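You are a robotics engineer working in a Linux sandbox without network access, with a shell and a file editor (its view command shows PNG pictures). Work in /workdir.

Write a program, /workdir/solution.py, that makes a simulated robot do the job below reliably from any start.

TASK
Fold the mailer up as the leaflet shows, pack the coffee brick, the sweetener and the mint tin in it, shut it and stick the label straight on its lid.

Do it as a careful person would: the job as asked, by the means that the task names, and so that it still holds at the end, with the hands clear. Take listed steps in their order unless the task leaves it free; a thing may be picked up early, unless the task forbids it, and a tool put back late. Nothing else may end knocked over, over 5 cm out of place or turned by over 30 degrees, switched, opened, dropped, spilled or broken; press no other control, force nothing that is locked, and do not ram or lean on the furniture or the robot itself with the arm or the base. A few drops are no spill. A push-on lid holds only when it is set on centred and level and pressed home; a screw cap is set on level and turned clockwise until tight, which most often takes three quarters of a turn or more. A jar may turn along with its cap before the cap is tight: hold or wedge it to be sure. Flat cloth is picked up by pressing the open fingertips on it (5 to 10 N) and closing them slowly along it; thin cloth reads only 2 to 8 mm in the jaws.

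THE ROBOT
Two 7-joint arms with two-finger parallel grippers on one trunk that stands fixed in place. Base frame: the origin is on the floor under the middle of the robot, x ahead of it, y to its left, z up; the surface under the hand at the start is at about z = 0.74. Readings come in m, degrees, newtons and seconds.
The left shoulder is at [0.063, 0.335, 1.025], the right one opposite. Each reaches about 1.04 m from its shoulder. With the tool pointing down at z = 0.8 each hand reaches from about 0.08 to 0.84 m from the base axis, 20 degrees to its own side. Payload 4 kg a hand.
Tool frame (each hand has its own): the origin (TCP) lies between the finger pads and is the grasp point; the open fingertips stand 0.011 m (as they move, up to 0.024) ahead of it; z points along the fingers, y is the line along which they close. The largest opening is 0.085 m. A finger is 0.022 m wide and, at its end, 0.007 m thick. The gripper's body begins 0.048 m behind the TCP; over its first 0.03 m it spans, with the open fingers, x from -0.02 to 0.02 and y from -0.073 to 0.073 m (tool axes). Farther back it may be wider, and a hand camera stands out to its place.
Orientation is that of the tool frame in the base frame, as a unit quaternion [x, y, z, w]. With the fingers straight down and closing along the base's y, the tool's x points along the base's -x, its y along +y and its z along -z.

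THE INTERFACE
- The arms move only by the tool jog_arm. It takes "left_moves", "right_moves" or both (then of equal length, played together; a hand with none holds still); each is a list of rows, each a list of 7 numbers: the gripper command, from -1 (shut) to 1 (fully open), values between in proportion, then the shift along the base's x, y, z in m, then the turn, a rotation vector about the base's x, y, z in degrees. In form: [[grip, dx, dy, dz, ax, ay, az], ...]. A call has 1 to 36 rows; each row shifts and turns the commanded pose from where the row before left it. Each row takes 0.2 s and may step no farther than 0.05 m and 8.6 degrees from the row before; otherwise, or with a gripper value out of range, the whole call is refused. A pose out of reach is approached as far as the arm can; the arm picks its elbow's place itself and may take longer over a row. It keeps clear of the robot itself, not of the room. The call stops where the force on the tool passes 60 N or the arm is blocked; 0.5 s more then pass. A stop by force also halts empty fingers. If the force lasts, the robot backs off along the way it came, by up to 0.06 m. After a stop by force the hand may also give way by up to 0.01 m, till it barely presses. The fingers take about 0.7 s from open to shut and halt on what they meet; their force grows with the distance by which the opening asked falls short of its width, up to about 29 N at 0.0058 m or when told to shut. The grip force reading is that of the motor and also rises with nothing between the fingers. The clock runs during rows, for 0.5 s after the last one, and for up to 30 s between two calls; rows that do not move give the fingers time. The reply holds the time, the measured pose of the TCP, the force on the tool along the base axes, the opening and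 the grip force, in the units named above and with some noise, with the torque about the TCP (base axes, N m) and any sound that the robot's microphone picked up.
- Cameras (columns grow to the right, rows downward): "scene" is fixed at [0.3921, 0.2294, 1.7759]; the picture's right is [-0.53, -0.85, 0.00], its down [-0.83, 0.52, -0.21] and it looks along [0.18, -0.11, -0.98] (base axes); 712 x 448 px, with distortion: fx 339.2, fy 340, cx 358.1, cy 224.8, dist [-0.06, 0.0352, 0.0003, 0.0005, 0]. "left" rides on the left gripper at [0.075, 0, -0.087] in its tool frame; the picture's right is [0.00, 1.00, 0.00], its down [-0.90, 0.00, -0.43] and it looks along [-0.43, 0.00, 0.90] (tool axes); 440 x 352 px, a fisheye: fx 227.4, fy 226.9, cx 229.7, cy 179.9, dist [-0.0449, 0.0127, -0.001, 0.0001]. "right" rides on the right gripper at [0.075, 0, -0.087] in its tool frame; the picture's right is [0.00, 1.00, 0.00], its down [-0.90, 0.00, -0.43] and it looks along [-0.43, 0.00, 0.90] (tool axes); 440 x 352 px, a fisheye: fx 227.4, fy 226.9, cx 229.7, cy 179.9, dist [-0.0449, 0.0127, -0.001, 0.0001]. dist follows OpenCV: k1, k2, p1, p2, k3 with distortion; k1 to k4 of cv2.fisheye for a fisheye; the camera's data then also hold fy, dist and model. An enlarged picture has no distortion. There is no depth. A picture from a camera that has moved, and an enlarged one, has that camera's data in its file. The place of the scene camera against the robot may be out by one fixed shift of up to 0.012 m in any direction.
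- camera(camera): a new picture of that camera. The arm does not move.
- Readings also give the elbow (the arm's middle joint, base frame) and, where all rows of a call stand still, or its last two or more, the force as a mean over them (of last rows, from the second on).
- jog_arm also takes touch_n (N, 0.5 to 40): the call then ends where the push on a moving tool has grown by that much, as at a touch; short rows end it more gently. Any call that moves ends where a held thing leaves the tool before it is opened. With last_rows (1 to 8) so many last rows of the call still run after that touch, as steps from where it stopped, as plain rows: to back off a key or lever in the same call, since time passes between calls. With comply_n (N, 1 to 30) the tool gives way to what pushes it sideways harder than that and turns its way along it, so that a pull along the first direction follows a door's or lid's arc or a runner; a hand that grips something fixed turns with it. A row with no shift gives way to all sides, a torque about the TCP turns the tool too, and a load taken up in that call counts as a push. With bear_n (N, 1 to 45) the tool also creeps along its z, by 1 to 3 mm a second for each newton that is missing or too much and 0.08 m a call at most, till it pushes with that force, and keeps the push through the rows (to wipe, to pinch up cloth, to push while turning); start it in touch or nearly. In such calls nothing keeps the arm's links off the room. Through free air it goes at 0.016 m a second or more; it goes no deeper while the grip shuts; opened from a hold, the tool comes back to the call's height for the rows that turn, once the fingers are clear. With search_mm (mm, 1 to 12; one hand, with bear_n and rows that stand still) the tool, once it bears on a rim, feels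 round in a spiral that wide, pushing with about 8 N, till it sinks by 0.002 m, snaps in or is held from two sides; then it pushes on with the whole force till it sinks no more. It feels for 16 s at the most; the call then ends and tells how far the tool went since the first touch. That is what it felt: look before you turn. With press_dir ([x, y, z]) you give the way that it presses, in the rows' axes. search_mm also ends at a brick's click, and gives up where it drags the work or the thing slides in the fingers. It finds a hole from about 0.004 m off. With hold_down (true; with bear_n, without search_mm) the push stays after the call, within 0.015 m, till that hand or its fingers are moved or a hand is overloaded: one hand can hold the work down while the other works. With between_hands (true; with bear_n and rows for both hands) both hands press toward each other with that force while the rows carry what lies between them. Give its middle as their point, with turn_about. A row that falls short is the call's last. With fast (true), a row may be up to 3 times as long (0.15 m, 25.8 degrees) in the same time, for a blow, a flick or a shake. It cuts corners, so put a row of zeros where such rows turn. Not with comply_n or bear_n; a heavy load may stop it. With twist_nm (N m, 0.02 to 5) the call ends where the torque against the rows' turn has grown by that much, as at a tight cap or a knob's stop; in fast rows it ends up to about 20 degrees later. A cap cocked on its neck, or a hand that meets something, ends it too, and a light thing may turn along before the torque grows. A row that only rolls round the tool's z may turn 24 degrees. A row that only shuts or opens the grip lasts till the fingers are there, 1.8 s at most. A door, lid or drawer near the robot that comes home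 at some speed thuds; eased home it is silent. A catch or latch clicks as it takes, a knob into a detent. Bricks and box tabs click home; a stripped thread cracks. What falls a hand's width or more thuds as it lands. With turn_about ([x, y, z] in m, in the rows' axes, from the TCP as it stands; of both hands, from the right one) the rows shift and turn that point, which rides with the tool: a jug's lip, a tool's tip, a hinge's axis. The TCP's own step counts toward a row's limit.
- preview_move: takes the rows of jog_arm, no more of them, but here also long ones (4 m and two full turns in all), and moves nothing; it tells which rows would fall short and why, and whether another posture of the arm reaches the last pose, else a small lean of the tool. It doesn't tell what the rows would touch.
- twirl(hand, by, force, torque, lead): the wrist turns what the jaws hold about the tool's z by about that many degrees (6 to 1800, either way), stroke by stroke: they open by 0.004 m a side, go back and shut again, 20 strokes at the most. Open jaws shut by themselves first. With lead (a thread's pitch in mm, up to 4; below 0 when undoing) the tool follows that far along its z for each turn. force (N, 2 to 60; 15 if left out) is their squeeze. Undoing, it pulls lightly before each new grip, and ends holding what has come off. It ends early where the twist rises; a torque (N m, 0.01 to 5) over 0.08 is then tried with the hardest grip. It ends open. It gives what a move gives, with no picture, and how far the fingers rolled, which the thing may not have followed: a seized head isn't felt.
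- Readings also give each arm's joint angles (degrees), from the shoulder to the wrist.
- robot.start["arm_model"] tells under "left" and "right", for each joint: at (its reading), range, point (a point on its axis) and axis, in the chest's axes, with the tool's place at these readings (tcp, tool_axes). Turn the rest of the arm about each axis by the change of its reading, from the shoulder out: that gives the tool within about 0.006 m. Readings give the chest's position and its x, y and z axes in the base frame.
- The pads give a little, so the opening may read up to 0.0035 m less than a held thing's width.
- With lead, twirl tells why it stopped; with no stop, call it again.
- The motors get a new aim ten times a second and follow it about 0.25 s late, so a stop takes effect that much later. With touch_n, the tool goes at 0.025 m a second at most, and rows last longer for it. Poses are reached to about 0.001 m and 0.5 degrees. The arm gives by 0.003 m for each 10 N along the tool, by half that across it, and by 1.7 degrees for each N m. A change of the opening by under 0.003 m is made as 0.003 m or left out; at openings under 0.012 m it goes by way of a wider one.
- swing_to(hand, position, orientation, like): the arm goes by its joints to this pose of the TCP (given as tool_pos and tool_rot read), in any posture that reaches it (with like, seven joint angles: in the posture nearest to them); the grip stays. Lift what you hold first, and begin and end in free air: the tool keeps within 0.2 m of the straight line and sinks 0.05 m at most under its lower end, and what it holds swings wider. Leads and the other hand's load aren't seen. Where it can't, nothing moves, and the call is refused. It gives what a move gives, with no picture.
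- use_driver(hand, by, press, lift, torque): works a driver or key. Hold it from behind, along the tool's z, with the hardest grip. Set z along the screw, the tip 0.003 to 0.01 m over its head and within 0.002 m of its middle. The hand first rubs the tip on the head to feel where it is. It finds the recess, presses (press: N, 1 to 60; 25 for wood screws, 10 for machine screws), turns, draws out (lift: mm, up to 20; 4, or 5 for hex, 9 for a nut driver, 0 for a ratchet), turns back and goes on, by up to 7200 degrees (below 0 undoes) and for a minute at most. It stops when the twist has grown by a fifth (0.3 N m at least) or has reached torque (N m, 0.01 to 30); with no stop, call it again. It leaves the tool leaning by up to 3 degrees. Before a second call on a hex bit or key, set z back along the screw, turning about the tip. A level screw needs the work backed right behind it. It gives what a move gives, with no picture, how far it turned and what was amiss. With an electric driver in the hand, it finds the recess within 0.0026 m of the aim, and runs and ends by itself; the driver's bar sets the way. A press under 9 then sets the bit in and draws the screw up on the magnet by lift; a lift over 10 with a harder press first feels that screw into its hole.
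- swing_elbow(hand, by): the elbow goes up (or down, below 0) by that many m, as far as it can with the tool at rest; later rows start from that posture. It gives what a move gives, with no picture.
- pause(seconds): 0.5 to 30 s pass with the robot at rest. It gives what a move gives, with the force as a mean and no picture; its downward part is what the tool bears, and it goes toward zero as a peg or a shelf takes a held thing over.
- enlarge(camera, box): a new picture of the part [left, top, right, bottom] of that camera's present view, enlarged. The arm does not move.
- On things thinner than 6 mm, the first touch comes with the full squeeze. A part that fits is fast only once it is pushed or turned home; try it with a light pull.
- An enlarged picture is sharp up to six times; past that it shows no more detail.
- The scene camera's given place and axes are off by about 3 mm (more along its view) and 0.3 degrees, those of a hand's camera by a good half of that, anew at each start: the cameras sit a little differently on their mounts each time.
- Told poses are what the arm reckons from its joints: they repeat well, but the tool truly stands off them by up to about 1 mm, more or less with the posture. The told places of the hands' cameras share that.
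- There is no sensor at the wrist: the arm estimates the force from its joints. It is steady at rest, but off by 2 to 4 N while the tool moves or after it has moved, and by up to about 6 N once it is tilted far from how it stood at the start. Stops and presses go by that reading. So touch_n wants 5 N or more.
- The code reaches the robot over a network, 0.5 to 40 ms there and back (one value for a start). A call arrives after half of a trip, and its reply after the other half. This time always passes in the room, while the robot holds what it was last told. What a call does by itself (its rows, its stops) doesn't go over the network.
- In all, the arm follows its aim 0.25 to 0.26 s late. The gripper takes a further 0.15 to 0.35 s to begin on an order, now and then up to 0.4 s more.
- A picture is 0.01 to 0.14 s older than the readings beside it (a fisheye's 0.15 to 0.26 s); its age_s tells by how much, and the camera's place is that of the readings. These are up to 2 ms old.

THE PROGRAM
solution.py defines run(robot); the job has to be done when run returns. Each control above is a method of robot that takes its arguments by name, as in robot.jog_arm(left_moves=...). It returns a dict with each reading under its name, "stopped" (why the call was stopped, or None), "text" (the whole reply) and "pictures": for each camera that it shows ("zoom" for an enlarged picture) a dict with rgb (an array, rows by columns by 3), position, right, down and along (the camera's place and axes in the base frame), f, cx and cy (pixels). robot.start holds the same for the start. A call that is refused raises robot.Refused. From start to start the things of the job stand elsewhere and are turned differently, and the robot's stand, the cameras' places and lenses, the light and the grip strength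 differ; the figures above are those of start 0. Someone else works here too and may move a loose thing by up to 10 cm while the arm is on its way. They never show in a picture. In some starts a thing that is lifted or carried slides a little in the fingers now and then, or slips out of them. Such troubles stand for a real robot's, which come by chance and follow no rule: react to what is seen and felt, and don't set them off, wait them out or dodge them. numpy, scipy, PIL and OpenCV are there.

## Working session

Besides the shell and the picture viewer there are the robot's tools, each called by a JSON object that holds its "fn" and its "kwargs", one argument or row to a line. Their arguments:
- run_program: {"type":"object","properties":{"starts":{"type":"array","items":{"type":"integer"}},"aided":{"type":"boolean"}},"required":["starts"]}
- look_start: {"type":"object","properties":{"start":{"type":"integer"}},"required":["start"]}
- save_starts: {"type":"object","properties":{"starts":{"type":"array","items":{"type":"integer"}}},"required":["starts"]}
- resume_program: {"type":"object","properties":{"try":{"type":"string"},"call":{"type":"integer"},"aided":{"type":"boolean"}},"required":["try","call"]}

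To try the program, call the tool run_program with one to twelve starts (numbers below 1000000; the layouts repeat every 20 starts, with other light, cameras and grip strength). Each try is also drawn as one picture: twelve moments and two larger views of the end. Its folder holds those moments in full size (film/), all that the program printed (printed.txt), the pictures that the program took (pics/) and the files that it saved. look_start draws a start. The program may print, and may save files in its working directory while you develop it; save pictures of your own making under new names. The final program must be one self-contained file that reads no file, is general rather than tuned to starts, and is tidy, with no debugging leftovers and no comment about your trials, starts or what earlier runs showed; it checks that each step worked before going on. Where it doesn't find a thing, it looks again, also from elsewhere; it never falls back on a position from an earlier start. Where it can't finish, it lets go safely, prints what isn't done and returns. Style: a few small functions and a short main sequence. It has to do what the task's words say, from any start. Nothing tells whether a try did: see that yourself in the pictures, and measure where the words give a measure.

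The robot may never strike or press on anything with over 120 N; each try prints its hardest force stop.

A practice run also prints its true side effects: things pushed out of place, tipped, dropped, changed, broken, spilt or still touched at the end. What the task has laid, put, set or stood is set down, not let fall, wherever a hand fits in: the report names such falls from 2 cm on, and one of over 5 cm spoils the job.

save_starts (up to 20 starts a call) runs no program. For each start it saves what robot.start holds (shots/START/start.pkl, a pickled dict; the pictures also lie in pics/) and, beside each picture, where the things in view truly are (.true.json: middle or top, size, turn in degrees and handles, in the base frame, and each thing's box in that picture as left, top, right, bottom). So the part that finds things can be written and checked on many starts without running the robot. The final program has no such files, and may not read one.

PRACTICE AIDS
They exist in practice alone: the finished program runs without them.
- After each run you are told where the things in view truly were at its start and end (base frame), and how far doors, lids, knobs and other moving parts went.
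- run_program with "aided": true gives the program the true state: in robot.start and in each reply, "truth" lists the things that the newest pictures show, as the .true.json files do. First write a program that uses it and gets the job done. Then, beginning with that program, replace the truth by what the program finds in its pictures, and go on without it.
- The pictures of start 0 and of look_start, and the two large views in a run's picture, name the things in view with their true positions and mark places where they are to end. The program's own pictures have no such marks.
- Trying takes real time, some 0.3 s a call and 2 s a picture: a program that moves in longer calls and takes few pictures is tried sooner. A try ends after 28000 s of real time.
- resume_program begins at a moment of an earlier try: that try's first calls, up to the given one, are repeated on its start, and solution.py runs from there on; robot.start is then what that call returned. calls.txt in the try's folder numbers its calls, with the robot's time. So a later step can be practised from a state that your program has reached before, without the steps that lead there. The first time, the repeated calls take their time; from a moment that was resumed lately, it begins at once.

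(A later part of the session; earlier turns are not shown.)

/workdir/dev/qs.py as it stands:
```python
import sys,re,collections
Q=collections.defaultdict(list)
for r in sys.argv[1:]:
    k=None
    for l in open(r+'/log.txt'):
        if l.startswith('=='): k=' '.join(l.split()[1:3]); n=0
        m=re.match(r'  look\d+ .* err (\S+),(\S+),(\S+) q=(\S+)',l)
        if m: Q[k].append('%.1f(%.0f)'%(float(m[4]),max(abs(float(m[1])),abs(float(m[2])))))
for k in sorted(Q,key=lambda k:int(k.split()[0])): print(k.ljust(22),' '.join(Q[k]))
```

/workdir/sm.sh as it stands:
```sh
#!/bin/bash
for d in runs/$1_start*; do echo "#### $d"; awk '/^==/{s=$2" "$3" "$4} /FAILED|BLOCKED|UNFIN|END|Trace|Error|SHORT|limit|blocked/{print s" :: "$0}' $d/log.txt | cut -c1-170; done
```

{"fn": "run_program", "kwargs": {
  "starts": [77,42,58,23],
  "aided": true
}}

```text
start 77: the program ran to its end; ended at 606 s after 264 calls; force stops 0; side effects: none; picture: runs/086_start77/film.png
truly, at the start (base frame, m): mailer middle [0.586, 0.1, 0.741], turned -94.0 degrees; coffee brick middle [0.427, 0.331, 0.751], turned 68.0 degrees; mailer inside top [0.59, 0.1, 0.743], turned -94.0 degrees; sweetener middle [0.53, 0.426, 0.75], turned -144.0 degrees; mint tin middle [0.754, 0.308, 0.75], turned -78.0 degrees; label middle [0.488, -0.298, 0.815], turned -86.0 degrees; mailer right front ear middle [0.479, -0.023, 0.741], turned to -0.0 degrees (shut 90.0, open 0.0); mailer front wall middle [0.486, 0.107, 0.741], turned to 0.0 degrees (shut 90.0, open 0.0); mailer right outer wall middle [0.578, -0.037, 0.741], turned to 0.0 degrees (shut 90.0, open 0.0); mailer right wall top middle [0.575, -0.075, 0.741], turned to 0.0 degrees (shut 90.0, open 0.0); mailer right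 inner wall middle [0.573, -0.112, 0.741], turned to 0.0 degrees (shut 90.0, open 0.0); mailer left inner wall middle [0.6, 0.313, 0.741], turned to 0.0 degrees (shut 90.0, open 0.0); mailer left wall top middle [0.597, 0.276, 0.741], turned to 0.0 degrees (shut 90.0, open 0.0); label feeder middle [0.524, -0.295, 0.777], turned -86.0 degrees; mailer left front ear middle [0.495, 0.236, 0.741], turned to -0.0 degrees (shut 90.0, open 0.0); mailer left outer wall middle [0.595, 0.238, 0.741], turned to 0.0 degrees (shut 90.0, open 0.0)
truly, at the end (base frame, m): mailer middle [0.52, 0.033, 0.741], turned -89.0 degrees; label middle [0.521, 0.031, 0.81], turned -90.0 degrees; purple coffee capsule middle [0.495, -0.42, 0.762], turned -90.0 degrees; label feeder middle [0.524, -0.295, 0.777], turned -85.0 degrees; green coffee capsule middle [0.495, -0.505, 0.762], turned 71.0 degrees; green coffee capsule middle [0.58, -0.42, 0.762], turned -23.0 degrees; purple coffee capsule middle [0.58, -0.505, 0.762], turned 4.0 degrees; mailer left wall top middle [0.519, 0.133, 0.81], turned to 92.0 degrees (shut 90.0, open 0.0); spacer sleeve middle [0.505, -0.59, 0.756], turned -90.0 degrees; mailer left outer wall middle [0.519, 0.137, 0.776], turned to 89.6 degrees (shut 90.0, open 0.0); mailer left lid wing middle [0.52, 0.126, 0.782], turned to 89.2 degrees (shut 90.0, open 0.0); mailer left inner wall middle [0.519, 0.13, 0.776], turned to 87.4 degrees (shut 90.0, open 0.0); tower knob middle [0.505, -0.66, 0.761], turned -90.0 degrees; mailer right wall top middle [0.521, -0.067, 0.811], turned to 86.2 degrees (shut 90.0, open 0.0); mailer right outer wall middle [0.521, -0.07, 0.776], turned to 89.6 degrees (shut 90.0, open 0.0); mailer right inner wall middle [0.521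, -0.063, 0.777], turned to 93.2 degrees (shut 90.0, open 0.0)
truly, parts that move: mailer right front ear turns from 90 (shut) to 0 (open) degrees: -0 at the start, -24.3 to 160 on the way, 89.6 at the end; mailer front wall turns from 90 (shut) to 0 (open) degrees: 0 at the start, 0 to 100.1 on the way, 89.4 at the end; mailer right outer wall turns from 90 (shut) to 0 (open) degrees: 0 at the start, 0 to 90.4 on the way, 89.6 at the end; mailer right wall top turns from 90 (shut) to 0 (open) degrees: 0 at the start, 0 to 89.5 on the way, 86.2 at the end; mailer right inner wall turns from 90 (shut) to 0 (open) degrees: 0 at the start, 0 to 120.6 on the way, 93.2 at the end; mailer left inner wall turns from 90 (shut) to 0 (open) degrees: 0 at the start, 0 to 122.9 on the way, 87.4 at the end; mailer left wall top turns from 90 (shut) to 0 (open) degrees: 0 at the start, -0.6 to 94.1 on the way, 92 at the end; mailer left front ear turns from 90 (shut) to 0 (open) degrees: -0 at the start, -24.3 to 172 on the way, 89.6 at the end

start 42: the program ran to its end; ended at 614 s after 293 calls; force stops 0; side effects: none; picture: runs/086_start42/film.png
truly, at the start (base frame, m): mailer middle [0.445, -0.063, 0.741], turned -80.0 degrees; coffee brick middle [0.381, 0.233, 0.751], turned -73.0 degrees; mailer inside top [0.449, -0.063, 0.743], turned -80.0 degrees; sweetener middle [0.478, 0.256, 0.75], turned 18.0 degrees; mint tin middle [0.58, 0.189, 0.75], turned -108.0 degrees; label middle [0.611, -0.319, 0.815], turned -100.0 degrees; mailer right outer wall middle [0.469, -0.199, 0.741], turned to 0.0 degrees (shut 90.0, open 0.0); mailer right wall top middle [0.476, -0.236, 0.741], turned to 0.0 degrees (shut 90.0, open 0.0); mailer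 right back ear middle [0.566, -0.174, 0.741], turned to 0.0 degrees (shut 90.0, open 0.0); mailer right inner wall middle [0.483, -0.273, 0.741], turned to 0.0 degrees (shut 90.0, open 0.0); mailer left inner wall middle [0.407, 0.146, 0.741], turned to 0.0 degrees (shut 90.0, open 0.0); mailer left back ear middle [0.52, 0.082, 0.741], turned to 0.0 degrees (shut 90.0, open 0.0); mailer left wall top middle [0.414, 0.11, 0.741], turned to 0.0 degrees (shut 90.0, open 0.0); label feeder middle [0.646, -0.325, 0.777], turned -100.0 degrees; mailer right front ear middle [0.37, -0.209, 0.741], turned to -0.0 degrees (shut 90.0, open 0.0); mailer left outer wall middle [0.42, 0.073, 0.741], turned to 0.0 degrees (shut 90.0, open 0.0)
truly, at the end (base frame, m): label middle [0.511, 0.032, 0.81], turned -90.0 degrees; purple coffee capsule middle [0.445, -0.52, 0.762], turned -90.0 degrees; green coffee capsule middle [0.53, -0.52, 0.762], turned -23.0 degrees; mailer left wall top middle [0.509, 0.134, 0.81], turned to 92.1 degrees (shut 90.0, open 0.0); green coffee capsule middle [0.445, -0.605, 0.762], turned 71.0 degrees; label feeder middle [0.646, -0.325, 0.777], turned -100.0 degrees; mailer left outer wall middle [0.509, 0.137, 0.776], turned to 89.6 degrees (shut 90.0, open 0.0); mailer left lid wing middle [0.509, 0.126, 0.782], turned to 89.4 degrees (shut 90.0, open 0.0); purple coffee capsule middle [0.53, -0.605, 0.762], turned 4.0 degrees; mailer left inner wall middle [0.509, 0.13, 0.776], turned to 87.3 degrees (shut 90.0, open 0.0); mailer right wall top middle [0.509, -0.066, 0.811], turned to 87.3 degrees (shut 90.0, open 0.0); mailer right outer wall middle [0.509, -0.07, 0.776], turned to 89.6 degrees (shut 90.0, open 0.0); spacer sleeve middle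 [0.455, -0.69, 0.756], turned -90.0 degrees; mailer right lid wing middle [0.509, -0.058, 0.782], turned to 89.2 degrees (shut 90.0, open 0.0); mailer right inner wall middle [0.509, -0.062, 0.777], turned to 92.1 degrees (shut 90.0, open 0.0); pod tier middle [0.66, -0.55, 0.755], turned -90.0 degrees
truly, parts that move: mailer right outer wall turns from 90 (shut) to 0 (open) degrees: 0 at the start, 0 to 90.4 on the way, 89.6 at the end; mailer right wall top turns from 90 (shut) to 0 (open) degrees: 0 at the start, 0 to 91 on the way, 87.3 at the end; mailer right back ear turns from 90 (shut) to 0 (open) degrees: 0 at the start, -22.9 to 90.4 on the way, 89.6 at the end; mailer right inner wall turns from 90 (shut) to 0 (open) degrees: 0 at the start, 0 to 121.8 on the way, 92.1 at the end; mailer left inner wall turns from 90 (shut) to 0 (open) degrees: 0 at the start, 0 to 121.1 on the way, 87.3 at the end; mailer left back ear turns from 90 (shut) to 0 (open) degrees: 0 at the start, -22.9 to 90.5 on the way, 89.6 at the end; mailer left wall top turns from 90 (shut) to 0 (open) degrees: 0 at the start, -0.7 to 94.1 on the way, 92.1 at the end; mailer right front ear turns from 90 (shut) to 0 (open) degrees: -0 at the start, -32.6 to 157.9 on the way, 89.6 at the end

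start 58: the program ran to its end; ended at 613 s after 288 calls; force stops 1, the hardest at 60 N; side effects: none; picture: runs/086_start58/film.png
truly, at the start (base frame, m): mailer middle [0.441, -0.119, 0.741], turned -77.0 degrees; coffee brick middle [0.401, 0.195, 0.751], turned -144.0 degrees; mailer inside top [0.445, -0.118, 0.743], turned -77.0 degrees; sweetener middle [0.546, 0.201, 0.75], turned 81.0 degrees; mint tin middle [0.795, 0.146, 0.75], turned -99.0 degrees; label middle [0.506, -0.435, 0.815], turned -91.0 degrees; mailer left back ear middle [0.508, 0.031, 0.741], turned to 0.0 degrees (shut 90.0, open 0.0); mailer left lid wing middle [0.61, 0.043, 0.741], turned to 0.0 degrees (shut 90.0, open 0.0); mailer left inner wall middle [0.392, 0.088, 0.741], turned to 0.0 degrees (shut 90.0, open 0.0); mailer left wall top middle [0.4, 0.052, 0.741], turned to 0.0 degrees (shut 90.0, open 0.0); mailer left outer wall middle [0.409, 0.015, 0.741], turned to 0.0 degrees (shut 90.0, open 0.0); mailer right outer wall middle [0.474, -0.253, 0.741], turned to 0.0 degrees (shut 90.0, open 0.0); mailer right wall top middle [0.482, -0.29, 0.741], turned to 0.0 degrees (shut 90.0, open 0.0); mailer back wall middle [0.54, -0.095, 0.741], turned to -0.0 degrees (shut 90.0, open 0.0); mailer right back ear middle [0.569, -0.222, 0.741], turned to 0.0 degrees (shut 90.0, open 0.0); mailer lid middle [0.636, -0.072, 0.741], turned to -0.0 degrees (shut 90.0, open 0.0)
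truly, at the end (base frame, m): label middle [0.514, 0.025, 0.81], turned -90.0 degrees; label feeder middle [0.541, -0.436, 0.777], turned -91.0 degrees; purple coffee capsule middle [0.445, -0.57, 0.762], turned -90.0 degrees; mailer left wall top middle [0.51, 0.128, 0.81], turned to 92.0 degrees (shut 90.0, open 0.0); green coffee capsule middle [0.53, -0.57, 0.762], turned -23.0 degrees; mailer left outer wall middle [0.51, 0.131, 0.776], turned to 89.6 degrees (shut 90.0, open 0.0); mailer left lid wing middle [0.511, 0.12, 0.782], turned to 89.2 degrees (shut 90.0, open 0.0); mailer left inner wall middle [0.51, 0.124, 0.776], turned to 87.4 degrees (shut 90.0, open 0.0); green coffee capsule middle [0.445, -0.655, 0.762], turned 71.0 degrees; mailer right wall top middle [0.509, -0.072, 0.811], turned to 88.4 degrees (shut 90.0, open 0.0); purple coffee capsule middle [0.53, -0.655, 0.762], turned 4.0 degrees; mailer right outer wall middle [0.509, -0.076, 0.776], turned to 89.6 degrees (shut 90.0, open 0.0); mill crank middle [0.655, 0.574, 0.758], turned -90.0 degrees; mailer right lid wing middle [0.51, -0.065, 0.782], turned to 89.2 degrees (shut 90.0, open 0.0); mailer lid middle [0.511, 0.028, 0.808], turned to 91.4 degrees (shut 90.0, open 0.0); mailer front wall middle [0.443, 0.028, 0.776], turned to 89.4 degrees (shut 90.0, open 0.0)
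truly, parts that move: mailer left back ear turns from 90 (shut) to 0 (open) degrees: 0 at the start, -27.4 to 90.1 on the way, 89.6 at the end; mailer left lid wing turns from 90 (shut) to 0 (open) degrees: 0 at the start, -1.4 to 89.2 on the way, 89.2 at the end; mailer left inner wall turns from 90 (shut) to 0 (open) degrees: 0 at the start, 0 to 125.6 on the way, 87.4 at the end; mailer left wall top turns from 90 (shut) to 0 (open) degrees: 0 at the start, -0.6 to 94.1 on the way, 92 at the end; mailer left outer wall turns from 90 (shut) to 0 (open) degrees: 0 at the start, -8.7 to 90.4 on the way, 89.6 at the end; mailer right outer wall turns from 90 (shut) to 0 (open) degrees: 0 at the start, 0 to 90.4 on the way, 89.6 at the end; mailer right wall top turns from 90 (shut) to 0 (open) degrees: 0 at the start, 0 to 92.6 on the way, 88.4 at the end; mailer back wall turns from 90 (shut) to 0 (open) degrees: -0 at the start, -0.1 to 149.1 on the way, 90.5 at the end

start 23: the program ran to its end; ended at 502 s after 260 calls; force stops 0; side effects: none; picture: runs/086_start23/film.png
truly, at the start (base frame, m): mailer middle [0.381, 0.104, 0.741], turned -130.0 degrees; coffee brick middle [0.311, 0.345, 0.751], turned 108.0 degrees; mailer inside top [0.384, 0.102, 0.743], turned -130.0 degrees; sweetener middle [0.412, 0.373, 0.75], turned -45.0 degrees; mint tin middle [0.686, 0.294, 0.75], turned -86.0 degrees; label middle [0.481, -0.273, 0.815], turned -75.0 degrees; mailer right lid wing middle [0.459, -0.116, 0.741], turned to 0.0 degrees (shut 90.0, open 0.0); mailer lid middle [0.534, -0.025, 0.741], turned to -0.0 degrees (shut 90.0, open 0.0); mailer right back ear middle [0.374, -0.059, 0.741], turned to 0.0 degrees (shut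 90.0, open 0.0); mailer left inner wall middle [0.518, 0.268, 0.741], turned to 0.0 degrees (shut 90.0, open 0.0); mailer back wall middle [0.458, 0.039, 0.741], turned to -0.0 degrees (shut 90.0, open 0.0); mailer left front ear middle [0.388, 0.268, 0.741], turned to -0.0 degrees (shut 90.0, open 0.0); mailer left wall top middle [0.494, 0.239, 0.741], turned to 0.0 degrees (shut 90.0, open 0.0); mailer tuck flap middle [0.608, -0.086, 0.741], turned to -0.0 degrees (shut 90.0, open 0.0); mailer left outer wall middle [0.469, 0.21, 0.741], turned to 0.0 degrees (shut 90.0, open 0.0); label feeder middle [0.516, -0.264, 0.777], turned -75.0 degrees
truly, at the end (base frame, m): mailer middle [0.473, 0.064, 0.741], turned -89.0 degrees; coffee brick middle [0.478, 0.097, 0.754], turned 1.0 degrees; mailer inside top [0.477, 0.064, 0.743], turned -89.0 degrees; sweetener middle [0.422, 0.401, 0.75], turned -12.0 degrees; mint tin middle [0.686, 0.294, 0.75], turned -86.0 degrees; label middle [0.481, -0.273, 0.815], turned -75.0 degrees; green coffee capsule middle [0.43, -0.42, 0.762], turned -23.0 degrees; purple coffee capsule middle [0.345, -0.42, 0.762], turned -90.0 degrees; mailer left lid wing middle [0.539, 0.183, 0.877], turned to -0.9 degrees (shut 90.0, open 0.0); purple coffee capsule middle [0.43, -0.505, 0.762], turned 4.0 degrees; green coffee capsule middle [0.345, -0.505, 0.762], turned 71.0 degrees; label feeder middle [0.516, -0.264, 0.777], turned -75.0 degrees; mailer left wall top middle [0.472, 0.164, 0.81], turned to 93.0 degrees (shut 90.0, open 0.0); pod tier middle [0.56, -0.45, 0.755], turned -90.0 degrees; mailer left outer wall middle [0.472, 0.167, 0.776], turned to 89.6 degrees (shut 90.0, open 0.0); mailer left inner wall middle [0.472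, 0.16, 0.776], turned to 86.4 degrees (shut 90.0, open 0.0)
truly, parts that move: mailer right lid wing turns from 90 (shut) to 0 (open) degrees: 0 at the start, 0 to 1.4 on the way, 1.2 at the end; mailer lid turns from 90 (shut) to 0 (open) degrees: -0 at the start, -1.3 to 5.8 on the way, -0.8 at the end; mailer right back ear turns from 90 (shut) to 0 (open) degrees: 0 at the start, -22 to 90 on the way, 89.6 at the end; mailer left inner wall turns from 90 (shut) to 0 (open) degrees: 0 at the start, 0 to 121.9 on the way, 86.4 at the end; mailer back wall turns from 90 (shut) to 0 (open) degrees: -0 at the start, -0.1 to 147 on the way, 90.4 at the end; mailer left front ear turns from 90 (shut) to 0 (open) degrees: -0 at the start, -27.3 to 172 on the way, 89.6 at the end; mailer left wall top turns from 90 (shut) to 0 (open) degrees: 0 at the start, -0.7 to 94.1 on the way, 93 at the end; mailer tuck flap turns from 90 (shut) to 0 (open) degrees: -0 at the start, -10.1 to 97 on the way, 23.3 at the end
```

```bash
cd /workdir; ./sm.sh 086; python3 dev/qs.py runs/086_*
```

```text
#### runs/086_start23
20 pack sweetener ::   FAILED
20 pack sweetener ::   FAILED
20 pack sweetener ::   FAILED
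20 pack sweetener ::   FAILED
20 pack sweetener ::   FAILED
20 pack sweetener :: UNFINISHED debug tries
#### runs/086_start42
16 crease_inner_wall left ::   BLOCKED the mailer does not show l 230,-21,110 e-0,0,0 F-2,0,-0 o0.0 j23,28,-3,104,2,47,-117 | r 26,-5,8 e-1,5,17 F3,0,30 o0.0 j39,55,50,11
30 press_label #287 :: END t=614
#### runs/086_start58
8 fold_ears right ::    STOP #91 stopped in row 36 (left hand): the force on the tool passed its limit at 60 N (the readings are from after the
8 fold_ears right ::   BLOCKED stopped in row 36 (left hand): the force on the tool passed its limit at 60 N (the readings are from after the stop); the commanded pose is
30 press_label #282 :: END t=613
#### runs/086_start77
30 press_label #258 :: END t=606
0 survey               0.8(9) 0.9(8) 0.6(0) 1.4(7)
1 slide_blank          0.7(8) 1.6(1) 0.9(2) 1.6(1) 0.9(2) 1.9(2) 0.7(3) 1.3(1)
2 crease_front_wall    0.9(1) 0.8(0) 1.1(1) 1.0(1) 1.1(2) 0.8(2) 0.7(1) 0.6(2)
3 place_for_flap       1.3(0) 1.7(2) 1.3(2) 1.1(1)
4 crease_flap          1.3(0) 1.1(1) 1.4(1) 0.8(2) 1.3(2) 0.8(2) 1.4(2) 0.8(1)
5 raise_lid            1.2(1) 1.3(1) 1.2(2) 0.9(2) 1.6(2) 0.8(5) 0.9(1) 1.1(3)
6 crease_back_wall     1.2(1) 1.3(2) 1.0(2) 1.0(2)
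7 place_for_side       0.6(3) 1.2(3) 0.7(2) 0.6(4)
8 fold_ears            0.8(2) 0.9(1) 0.5(4) 0.5(5) 0.5(1) 0.5(1) 0.5(4) 0.5(1) 0.5(7) 0.7(1) 0.7(1)
8 place_for_side       1.4(8)
10 crease_inner_wall   0.5(0) 0.5(2) 0.6(2) 0.6(3)
13 place_for_side      1.2(1) 1.1(3) 1.2(4) 0.8(2)
14 fold_ears           1.4(1) 1.3(1) 0.9(2) 1.0(2) 1.5(2) 1.3(2) 0.9(1) 0.7(1)
16 crease_inner_wall   0.8(1) 0.0(2) 1.3(3) 1.1(3) 0.2(3) 1.0(2) 0.8(3)
16 place_for_side      1.0(4)
19 pack                1.6(1) 1.3(2) 1.4(2) 1.4(2)
20 pack                1.6(1) 1.8(1) 1.6(1) 1.8(1) 1.6(1) 1.7(1) 1.6(1) 1.6(1) 1.6(1) 1.8(1) 1.4(2) 1.5(1) 1.4(2)
21 pack                1.4(2) 1.5(1) 1.4(2)
22 place_for_lid       1.5(3) 1.8(1)
23 fold_flap           2.2(3) 1.4(4) 2.1(2) 1.5(2) 2.4(1) 2.0(2)
24 fold_wing           1.8(2) 1.2(4) 2.1(0)
25 fold_wing           2.5(2) 1.8(3) 1.8(1) 1.3(1) 1.7(1) 1.6(1)
26 shut_lid            1.6(2) 1.4(3) 1.0(1)
29 lay_label           1.2(3) 1.6(1) 1.2(0)
30 press_label         1.1(2) 1.2(2) 1.2(2)
```

```bash
cd /workdir && ls && wc -l src/*.py solution.py && ./sm.sh 086
```

```text
__pycache__
build.sh
dev
last.sh
lg.sh
mont.py
pics
runs
shots
sm.sh
solution.py
src
start0
viz.py
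    82 src/a_base.py
   222 src/b_vision.py
   308 src/c_arms.py
   798 src/d_steps.py
   111 src/z_debug.py
  1522 solution.py
  3043 total
#### runs/086_start23
20 pack sweetener ::   FAILED
20 pack sweetener ::   FAILED
20 pack sweetener ::   FAILED
20 pack sweetener ::   FAILED
20 pack sweetener ::   FAILED
20 pack sweetener :: UNFINISHED debug tries
#### runs/086_start42
16 crease_inner_wall left ::   BLOCKED the mailer does not show l 230,-21,110 e-0,0,0 F-2,0,-0 o0.0 j23,28,-3,104,2,47,-117 | r 26,-5,8 e-1,5,17 F3,0,30 o0.0 j39,55,50,11
30 press_label #287 :: END t=614
#### runs/086_start58
8 fold_ears right ::    STOP #91 stopped in row 36 (left hand): the force on the tool passed its limit at 60 N (the readings are from after the
8 fold_ears right ::   BLOCKED stopped in row 36 (left hand): the force on the tool passed its limit at 60 N (the readings are from after the stop); the commanded pose is
30 press_label #282 :: END t=613
#### runs/086_start77
30 press_label #258 :: END t=606
```

```bash
cd /workdir && cat src/a_base.py src/c_arms.py
```

```text
"""Fold a mailer, pack three goods in it, shut it and stick a label on its lid.

Lengths are in mm and heights are over the table. The mailer's frame has its origin in the middle
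of the floor, x to the right and y toward the lid. A hand's moves are written for the right hand
and mirrored for the left one, so a positive x is always that hand's own side.
"""
import contextlib
import itertools
import re
import time

import cv2
import numpy as np
from scipy import ndimage
from scipy.spatial.transform import Rotation

TABLE = np.array([0.0, 0.0, 740.0])
X, Y, Z = np.eye(3)
SQUARE = -90.0  # yaw of a mailer whose front wall faces the robot
TRIES = 3


class Unfinished(Exception):
    """The job cannot go on."""


class Blocked(Exception):
    """A move was stopped by something in its way."""


# ---------------------------------------------------------------- geometry

def sin(angle):
    return np.sin(np.radians(angle))


def cos(angle):
    return np.cos(np.radians(angle))


def wrap(angle):
    return (angle + 180) % 360 - 180


def bearing(vector):
    return np.degrees(np.arctan2(vector[1], vector[0]))


def unit(vector):
    return np.asarray(vector, float) / np.linalg.norm(vector)


def turn(rotation_vector):
    return Rotation.from_rotvec(rotation_vector, degrees=True).as_matrix()


def tool(along, camera):
    """Tool axes with the fingers pointing along one way and the camera on the given side."""
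    z = unit(along)
    x = unit(camera - z * np.dot(camera, z))
    return np.column_stack([x, np.cross(z, x), z])


def grid(xs, ys, z=0.0):
    return np.stack(np.meshgrid(xs, ys, [z], indexing="ij"), -1)[:, :, 0].astype(float)


class Frame:
    """A place and a turn on the table."""

    def __init__(self, x, y, yaw, scale=1.0):
        self.x, self.y, self.yaw, self.scale = x, y, yaw, scale
        self.origin = np.array([x, y, 0.0])
        self.axes = turn(Z * yaw)

    def to_base(self, points):
        return self.origin + self.scale * np.asarray(points, float) @ self.axes.T

    def from_base(self, points):
        return (np.asarray(points, float) - self.origin) @ self.axes / self.scale


# ---------------------------------------------------------------- arms

TIP = 23.5  # from the TCP to the shut fingertips
ROW_TIME, MAX_ROWS, ROW_TURN = 0.2, 36, 8.4
FAST = 225  # mm a second
DOWN, OUT, AHEAD = -Z, X, Y
UPRIGHT = (DOWN, OUT)  # a tool's way along the fingers, and its camera's side
PARK = np.array([400.0, -380.0, 270.0])


def pose_of(tip, axes):
    """A pose as tip, tilt from straight down and the camera's bearing: fit to interpolate."""
    axis = np.cross(DOWN, axes[:, 2]) + 1e-12
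    tilt = unit(axis) * np.degrees(np.arctan2(np.linalg.norm(axis), -axes[2, 2]))
    return np.array([*tip, *tilt, bearing(turn(-tilt) @ axes[:, 0])])


def axes_of(pose):
    return turn(pose[3:6]) @ tool(DOWN, np.array([cos(pose[6]), sin(pose[6]), 0]))


def tcp_of(pose):
    """The TCP in the base frame, in metres."""
    return (pose[:3] + TABLE - TIP * axes_of(pose)[:, 2]) / 1000


class Hand:
    """One hand: what it reads, where it is told to be, and the poses that it has yet to pass."""

    def __init__(self, job, name, side):
        self.job, self.name, self.side = job, name, side
        self.mirror = np.array([side, 1.0, 1.0])
        self.shoulder = np.array([63.0, -335.0 * side, 285.0])
        self.gap, self.holds, self.queue, self.aim = self.opening, None, [], None
        self.sync()

    def reading(self, key):
        return np.array(self.job.readings[f"{self.name}_{key}"], float)

    @property
    def opening(self):
        return 1000 * float(self.reading("opening"))

    @property
    def force(self):
        """The force on the tool along the hand's own axes of the mailer."""
        return self.reading("contact_force") @ self.job.box.axes * self.mirror

    @property
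    def pose(self):
        axes = Rotation.from_quat(self.reading("tool_rot")).as_matrix()
        return pose_of(1000 * self.reading("tool_pos") - TABLE + TIP * axes[:, 2], axes)

    @property
    def where(self):
        return self.job.box.from_base(self.pose[:3]) * self.mirror

    @property
    def goal(self):
        return self.queue[-1][0] if self.queue else self.aim

    def wrist(self, pose):
        """The wrist as seen from the shoulder."""
        return pose[:3] - 334 * axes_of(pose)[:, 2] - self.shoulder

    def forearm(self):
        """Points along the arm from the elbow to the gripper's body."""
        pose, elbow = self.pose, 1000 * self.reading("elbow") - TABLE
        wrist, body = (pose[:3] - back * axes_of(pose)[:, 2] for back in (334, 150))
        return np.vstack([np.linspace(elbow, wrist, 12), np.linspace(wrist, body, 8)])

    def roll(self, pose):
        """How far the last joint has to be from the middle of its range."""
        return wrap(pose[6] - bearing(self.wrist(pose)))

    def leaning(self, tip):
        """The way for the fingers to point: down, and outward as far as the arm's length asks."""
        out = (tip - self.shoulder) * (1, 1, 0)
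        return DOWN + unit(out) * np.clip((np.hypot(np.linalg.norm(out), tip[2] + 49) - 705) / 250, 0, 0.5)

    def sync(self):
        """Take the measured pose as the one that the next rows start from."""
        pose = self.pose
        wound = bearing(self.wrist(pose)) + self.side * self.reading("joint angles")[6]
        pose[6] = wound + wrap(pose[6] - wound)
        self.aim = pose

    def steps(self, start, end, speed):
        turning = np.linalg.norm(end[3:6] - start[3:6]) + abs(end[6] - start[6])
        count = max(1, np.linalg.norm(end[:3] - start[:3]) / (speed * ROW_TIME), turning / ROW_TURN)
        return list(np.linspace(start, end, int(np.ceil(count - 1e-6)) + 1)[1:])

    def reach(self, tip, axes, gap=None, speed=150, wait=0):
        """Queue a move to a pose in the base frame, rolling the way that the last joint allows."""
        start, end = self.goal, pose_of(tip, axes)
        if abs(wrap(end[6] - start[6])) < 45:
            end[6] = start[6] + wrap(end[6] - start[6])
        else:
            end[6] = bearing(self.wrist(end)) + self.roll(end)
        self.gap = self.gap if gap is None else gap
        self.queue += [(pose, self.gap) for pose in self.steps(start, end, speed) + [end] * wait]
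        return self

    def to(self, point, facing=None, gap=None, speed=150, wait=0):
        """Queue a move to a point in the hand's own axes of the mailer."""
        box, axes = self.job.box, axes_of(self.goal)
        if facing is not None:
            axes = box.axes @ tool(*(self.mirror * way for way in facing))
        return self.reach(box.to_base(self.mirror * point), axes, gap, speed, wait)

    def path(self, points, speed=150, wait=0):
        for point in points:
            self.to(point, speed=speed)
        return self.wait(wait)

    def wait(self, rows):
        self.queue += [(self.goal, self.gap)] * rows
        return self

    def grip(self, gap, wait=2):
        self.gap = gap
        return self.wait(1 + wait)

    def rise(self, height, speed=150):
        """Queue a move straight up to at least this height."""
        x, y, z = self.goal[:3]
        return self.reach((x, y, max(z, height)), axes_of(self.goal), speed=speed)

    def release(self):
        """Queue taking the hand off what it holds down."""
        if self.holds is not None:
            self.holds = None
            self.reach(self.pose[:3] + 2 * Z, axes_of(self.aim), speed=80).rise(120)
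        return self

    def give_way(self, other):
        """Queue waiting till the other hand has left the mailer."""
        over = [np.linalg.norm((pose[:3] - self.job.box.origin)[:2]) < 130 for pose, _ in other.queue]
        return self.wait(sum(over) - len(self.queue))

    def park(self):
        """Queue going to the side, out of the scene camera's view of the work."""
        self.release().rise(150)
        return self.reach(PARK * (1, self.side, 1), tool(DOWN, -self.side * Y), speed=FAST)

    def rows(self, count):
        """The next queued poses as rows of jog_arm; a hand that runs out stands still."""
        self.wait(count - len(self.queue))
        poses, rows = [self.aim] + [pose for pose, _ in self.queue], []
        for last, pose, (_, gap) in zip(poses, poses[1:count + 1], self.queue):
            spin = Rotation.from_matrix(axes_of(pose) @ axes_of(last).T).as_rotvec(degrees=True)
            row = [np.clip(gap / 42.5 - 1, -1, 1), *(tcp_of(pose) - tcp_of(last)), *spin]
            rows.append([round(float(value), 7) for value in row])
        return rows

    def resume(self, done):
        """After a call that ended early, queue the rest of the way from where the hand stands."""
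        rest = self.queue[done:]
        self.sync()
        self.queue = [(step, gap) for pose, gap in rest[:1] for step in self.steps(self.aim, pose, FAST)]
        self.queue += rest[1:]

    def swing(self, tip, axes, like=None):
        """Go to a pose by the joints, which may change the arm's posture."""
        pose = pose_of(tip, axes)
        if like is None:
            like = [self.side * bearing(self.wrist(pose)), 40, 0, 85, 0, 55, self.side * self.roll(pose)]
        self.job.go()
        try:
            reply = self.job.call("swing_to", hand=self.name, position=tcp_of(pose).tolist(),
                                  orientation=Rotation.from_matrix(axes).as_quat().tolist(),
                                  like=[float(angle) for angle in like])
        except self.job.robot.Refused as refusal:
            raise Blocked(str(refusal)) from refusal
        self.sync()
        if reply["stopped"]:
            raise Blocked(reply["stopped"])

    def settle(self):
        """Make sure that a free hand stands where it was told to, with its wrist the right way over."""
        aim, pose = self.aim, self.pose
        off = np.linalg.norm(pose[:3] - aim[:3])
        askew = np.degrees(Rotation.from_matrix(axes_of(pose) @ axes_of(aim).T).magnitude())
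        if off > 2 or askew > 1.5:
            self.sync()
        if off > 30 or askew > 8 or self.reading("joint angles")[5] < 0:
            parked = self.park().goal
            self.swing(parked[:3], axes_of(parked))
            self.reach((*aim[:2], max(150, aim[2])), axes_of(aim), speed=FAST).reach(aim[:3], axes_of(aim))
            self.job.go()


class Job:
    """The robot and what it knows of the table."""

    def __init__(self, robot):
        self.robot, self.readings = robot, dict(robot.start)
        self.scene = Picture(robot.start["pictures"]["scene"])
        self.correction = (Frame(0, 0, 0), Frame(0, 0, 0))  # of the scene camera's place
        self.box, self.edges, self.goods, self.packed = Frame(0, 0, SQUARE), BLANK, {}, {}
        self.label = self.near = self.far = None
        self.pictures, self.clicks, self.calibrated, self.walls = [], 0, False, set()
        self.left, self.right = self.hands = Hand(self, "left", -1), Hand(self, "right", 1)

    def other(self, hand):
        return self.left if hand is self.right else self.right

    def call(self, control, **arguments):
        reply = getattr(self.robot, control)(**arguments)
        self.readings.update(reply)
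        self.clicks += sum(line.count("click") for line in re.findall("heard:.*", reply["text"]))
        return reply

    def go(self, **options):
        """Play the queued moves of both hands together, going on after harmless breaks."""
        breaks = 0
        while hands := [hand for hand in self.hands if hand.queue]:
            count = min(MAX_ROWS, max(len(hand.queue) for hand in hands))
            moves = {f"{hand.name}_moves": hand.rows(count) for hand in hands}
            reply = self.call("jog_arm", **moves, **options)
            let_go = re.search(r"row (\d+).*left the tool", reply["stopped"] or "")
            short = re.search(r"out of reach.*?row (\d+)", reply["text"])
            breaks += bool(let_go or short)
            if reply["stopped"] and not let_go or breaks > 8:
                for hand in self.hands:
                    hand.resume(len(hand.queue))
                raise Blocked(reply["stopped"] or "out of reach")
            for hand in hands:
                if let_go or short:
                    hand.resume(int(let_go.group(1)) - 1 if let_go else int(short.group(1)))
                else:
                    hand.aim, hand.queue = hand.queue[count - 1][0], hand.queue[count:]
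            for hand in self.hands:
                if hand.holds and hand.force[2] < 10 and not hand.queue:
                    if not (let_go or short):
                        raise Blocked("the hold on the mailer is lost")
                    hand.wait(1).resume(0)

    def bear(self, hand, newtons, way):
        """Play a hand's queued moves while it pushes along a way of its own axes."""
        self.go(bear_n=newtons, press_dir=(self.box.axes @ (hand.mirror * way)).tolist())
        hand.sync()

    def stand(self):
        """Finish the queued moves and let the cameras catch up."""
        self.go()
        for hand in self.hands:
            if hand.holds is None:
                hand.settle()
        time.sleep(0.25)

    def picture(self, camera):
        picture = Picture(self.call("camera", camera=camera)["pictures"][camera])
        return picture.correct(*self.correction) if camera == "scene" else picture

    def close_up(self, centre, radius):
        """An enlarged scene picture of the table round a point."""
        u, v = self.scene.pixels(np.asarray(centre) + grid((-radius, radius), (-radius, radius)))
        height, width = self.scene.layers["light"].shape
        box = np.clip([u.min(), v.min(), u.max(), v.max()], 0, [width, height, width, height])
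        reply = self.call("enlarge", camera="scene", box=[int(edge) for edge in box])
        picture = Picture(reply["pictures"]["zoom"]).correct(*self.correction)
        for hand in self.hands:
            picture.hide(hand.forearm(), 65)
        return picture

    def glance(self):
        """Take a picture of the mailer with each camera."""
        self.stand()
        self.pictures = [self.close_up(self.box.to_base((0, 60, 0)), 260),
                         self.picture("left"), self.picture("right")]

    def look(self, *more_edges):
        """Find the mailer again; False if it is not where it was."""
        self.glance()
        edges, held = np.vstack([self.edges, *more_edges]), any(hand.holds for hand in self.hands)
        box, support = fit_edges(self.pictures, "card", edges, self.box)
        if support < SURE and not held:
            rough = search_card(self.picture("scene"), edges, self.box, 120, 24)
            box, support = max((box, support), fit_edges(self.pictures, "card", edges, rough),
                               key=lambda fit: fit[1])
        if support < SURE / 2:
            raise Blocked("the mailer does not show")
        moved = np.linalg.norm(box.origin - self.box.origin) > 25
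        self.box = box
        return not moved

    def sees_past(self, *points):
        """Whether the last look showed the table through these points, or at least no card."""
        values = [picture.sample("card", self.box.to_base(points)) for picture in self.pictures]
        return (any(np.mean(seen < BLUE) >= 0.5 for seen in values)
                or not any(np.mean(seen > BROWN) >= 0.5 for seen in values))

    def withdraw(self):
        """Let go of the card, lift the hands off the work, the holding one last, and park them."""
        order = sorted(self.hands, key=lambda hand: hand.holds is not None)
        for hand in order:
            hand.queue, hand.holds = [], None
        for hand in order:
            if hand.opening > 1.2:
                hand.grip(max(70, hand.opening))
            hand.rise(290, speed=100)
            self.go()
        for hand in self.hands:
            hand.park()
        self.stand()
```

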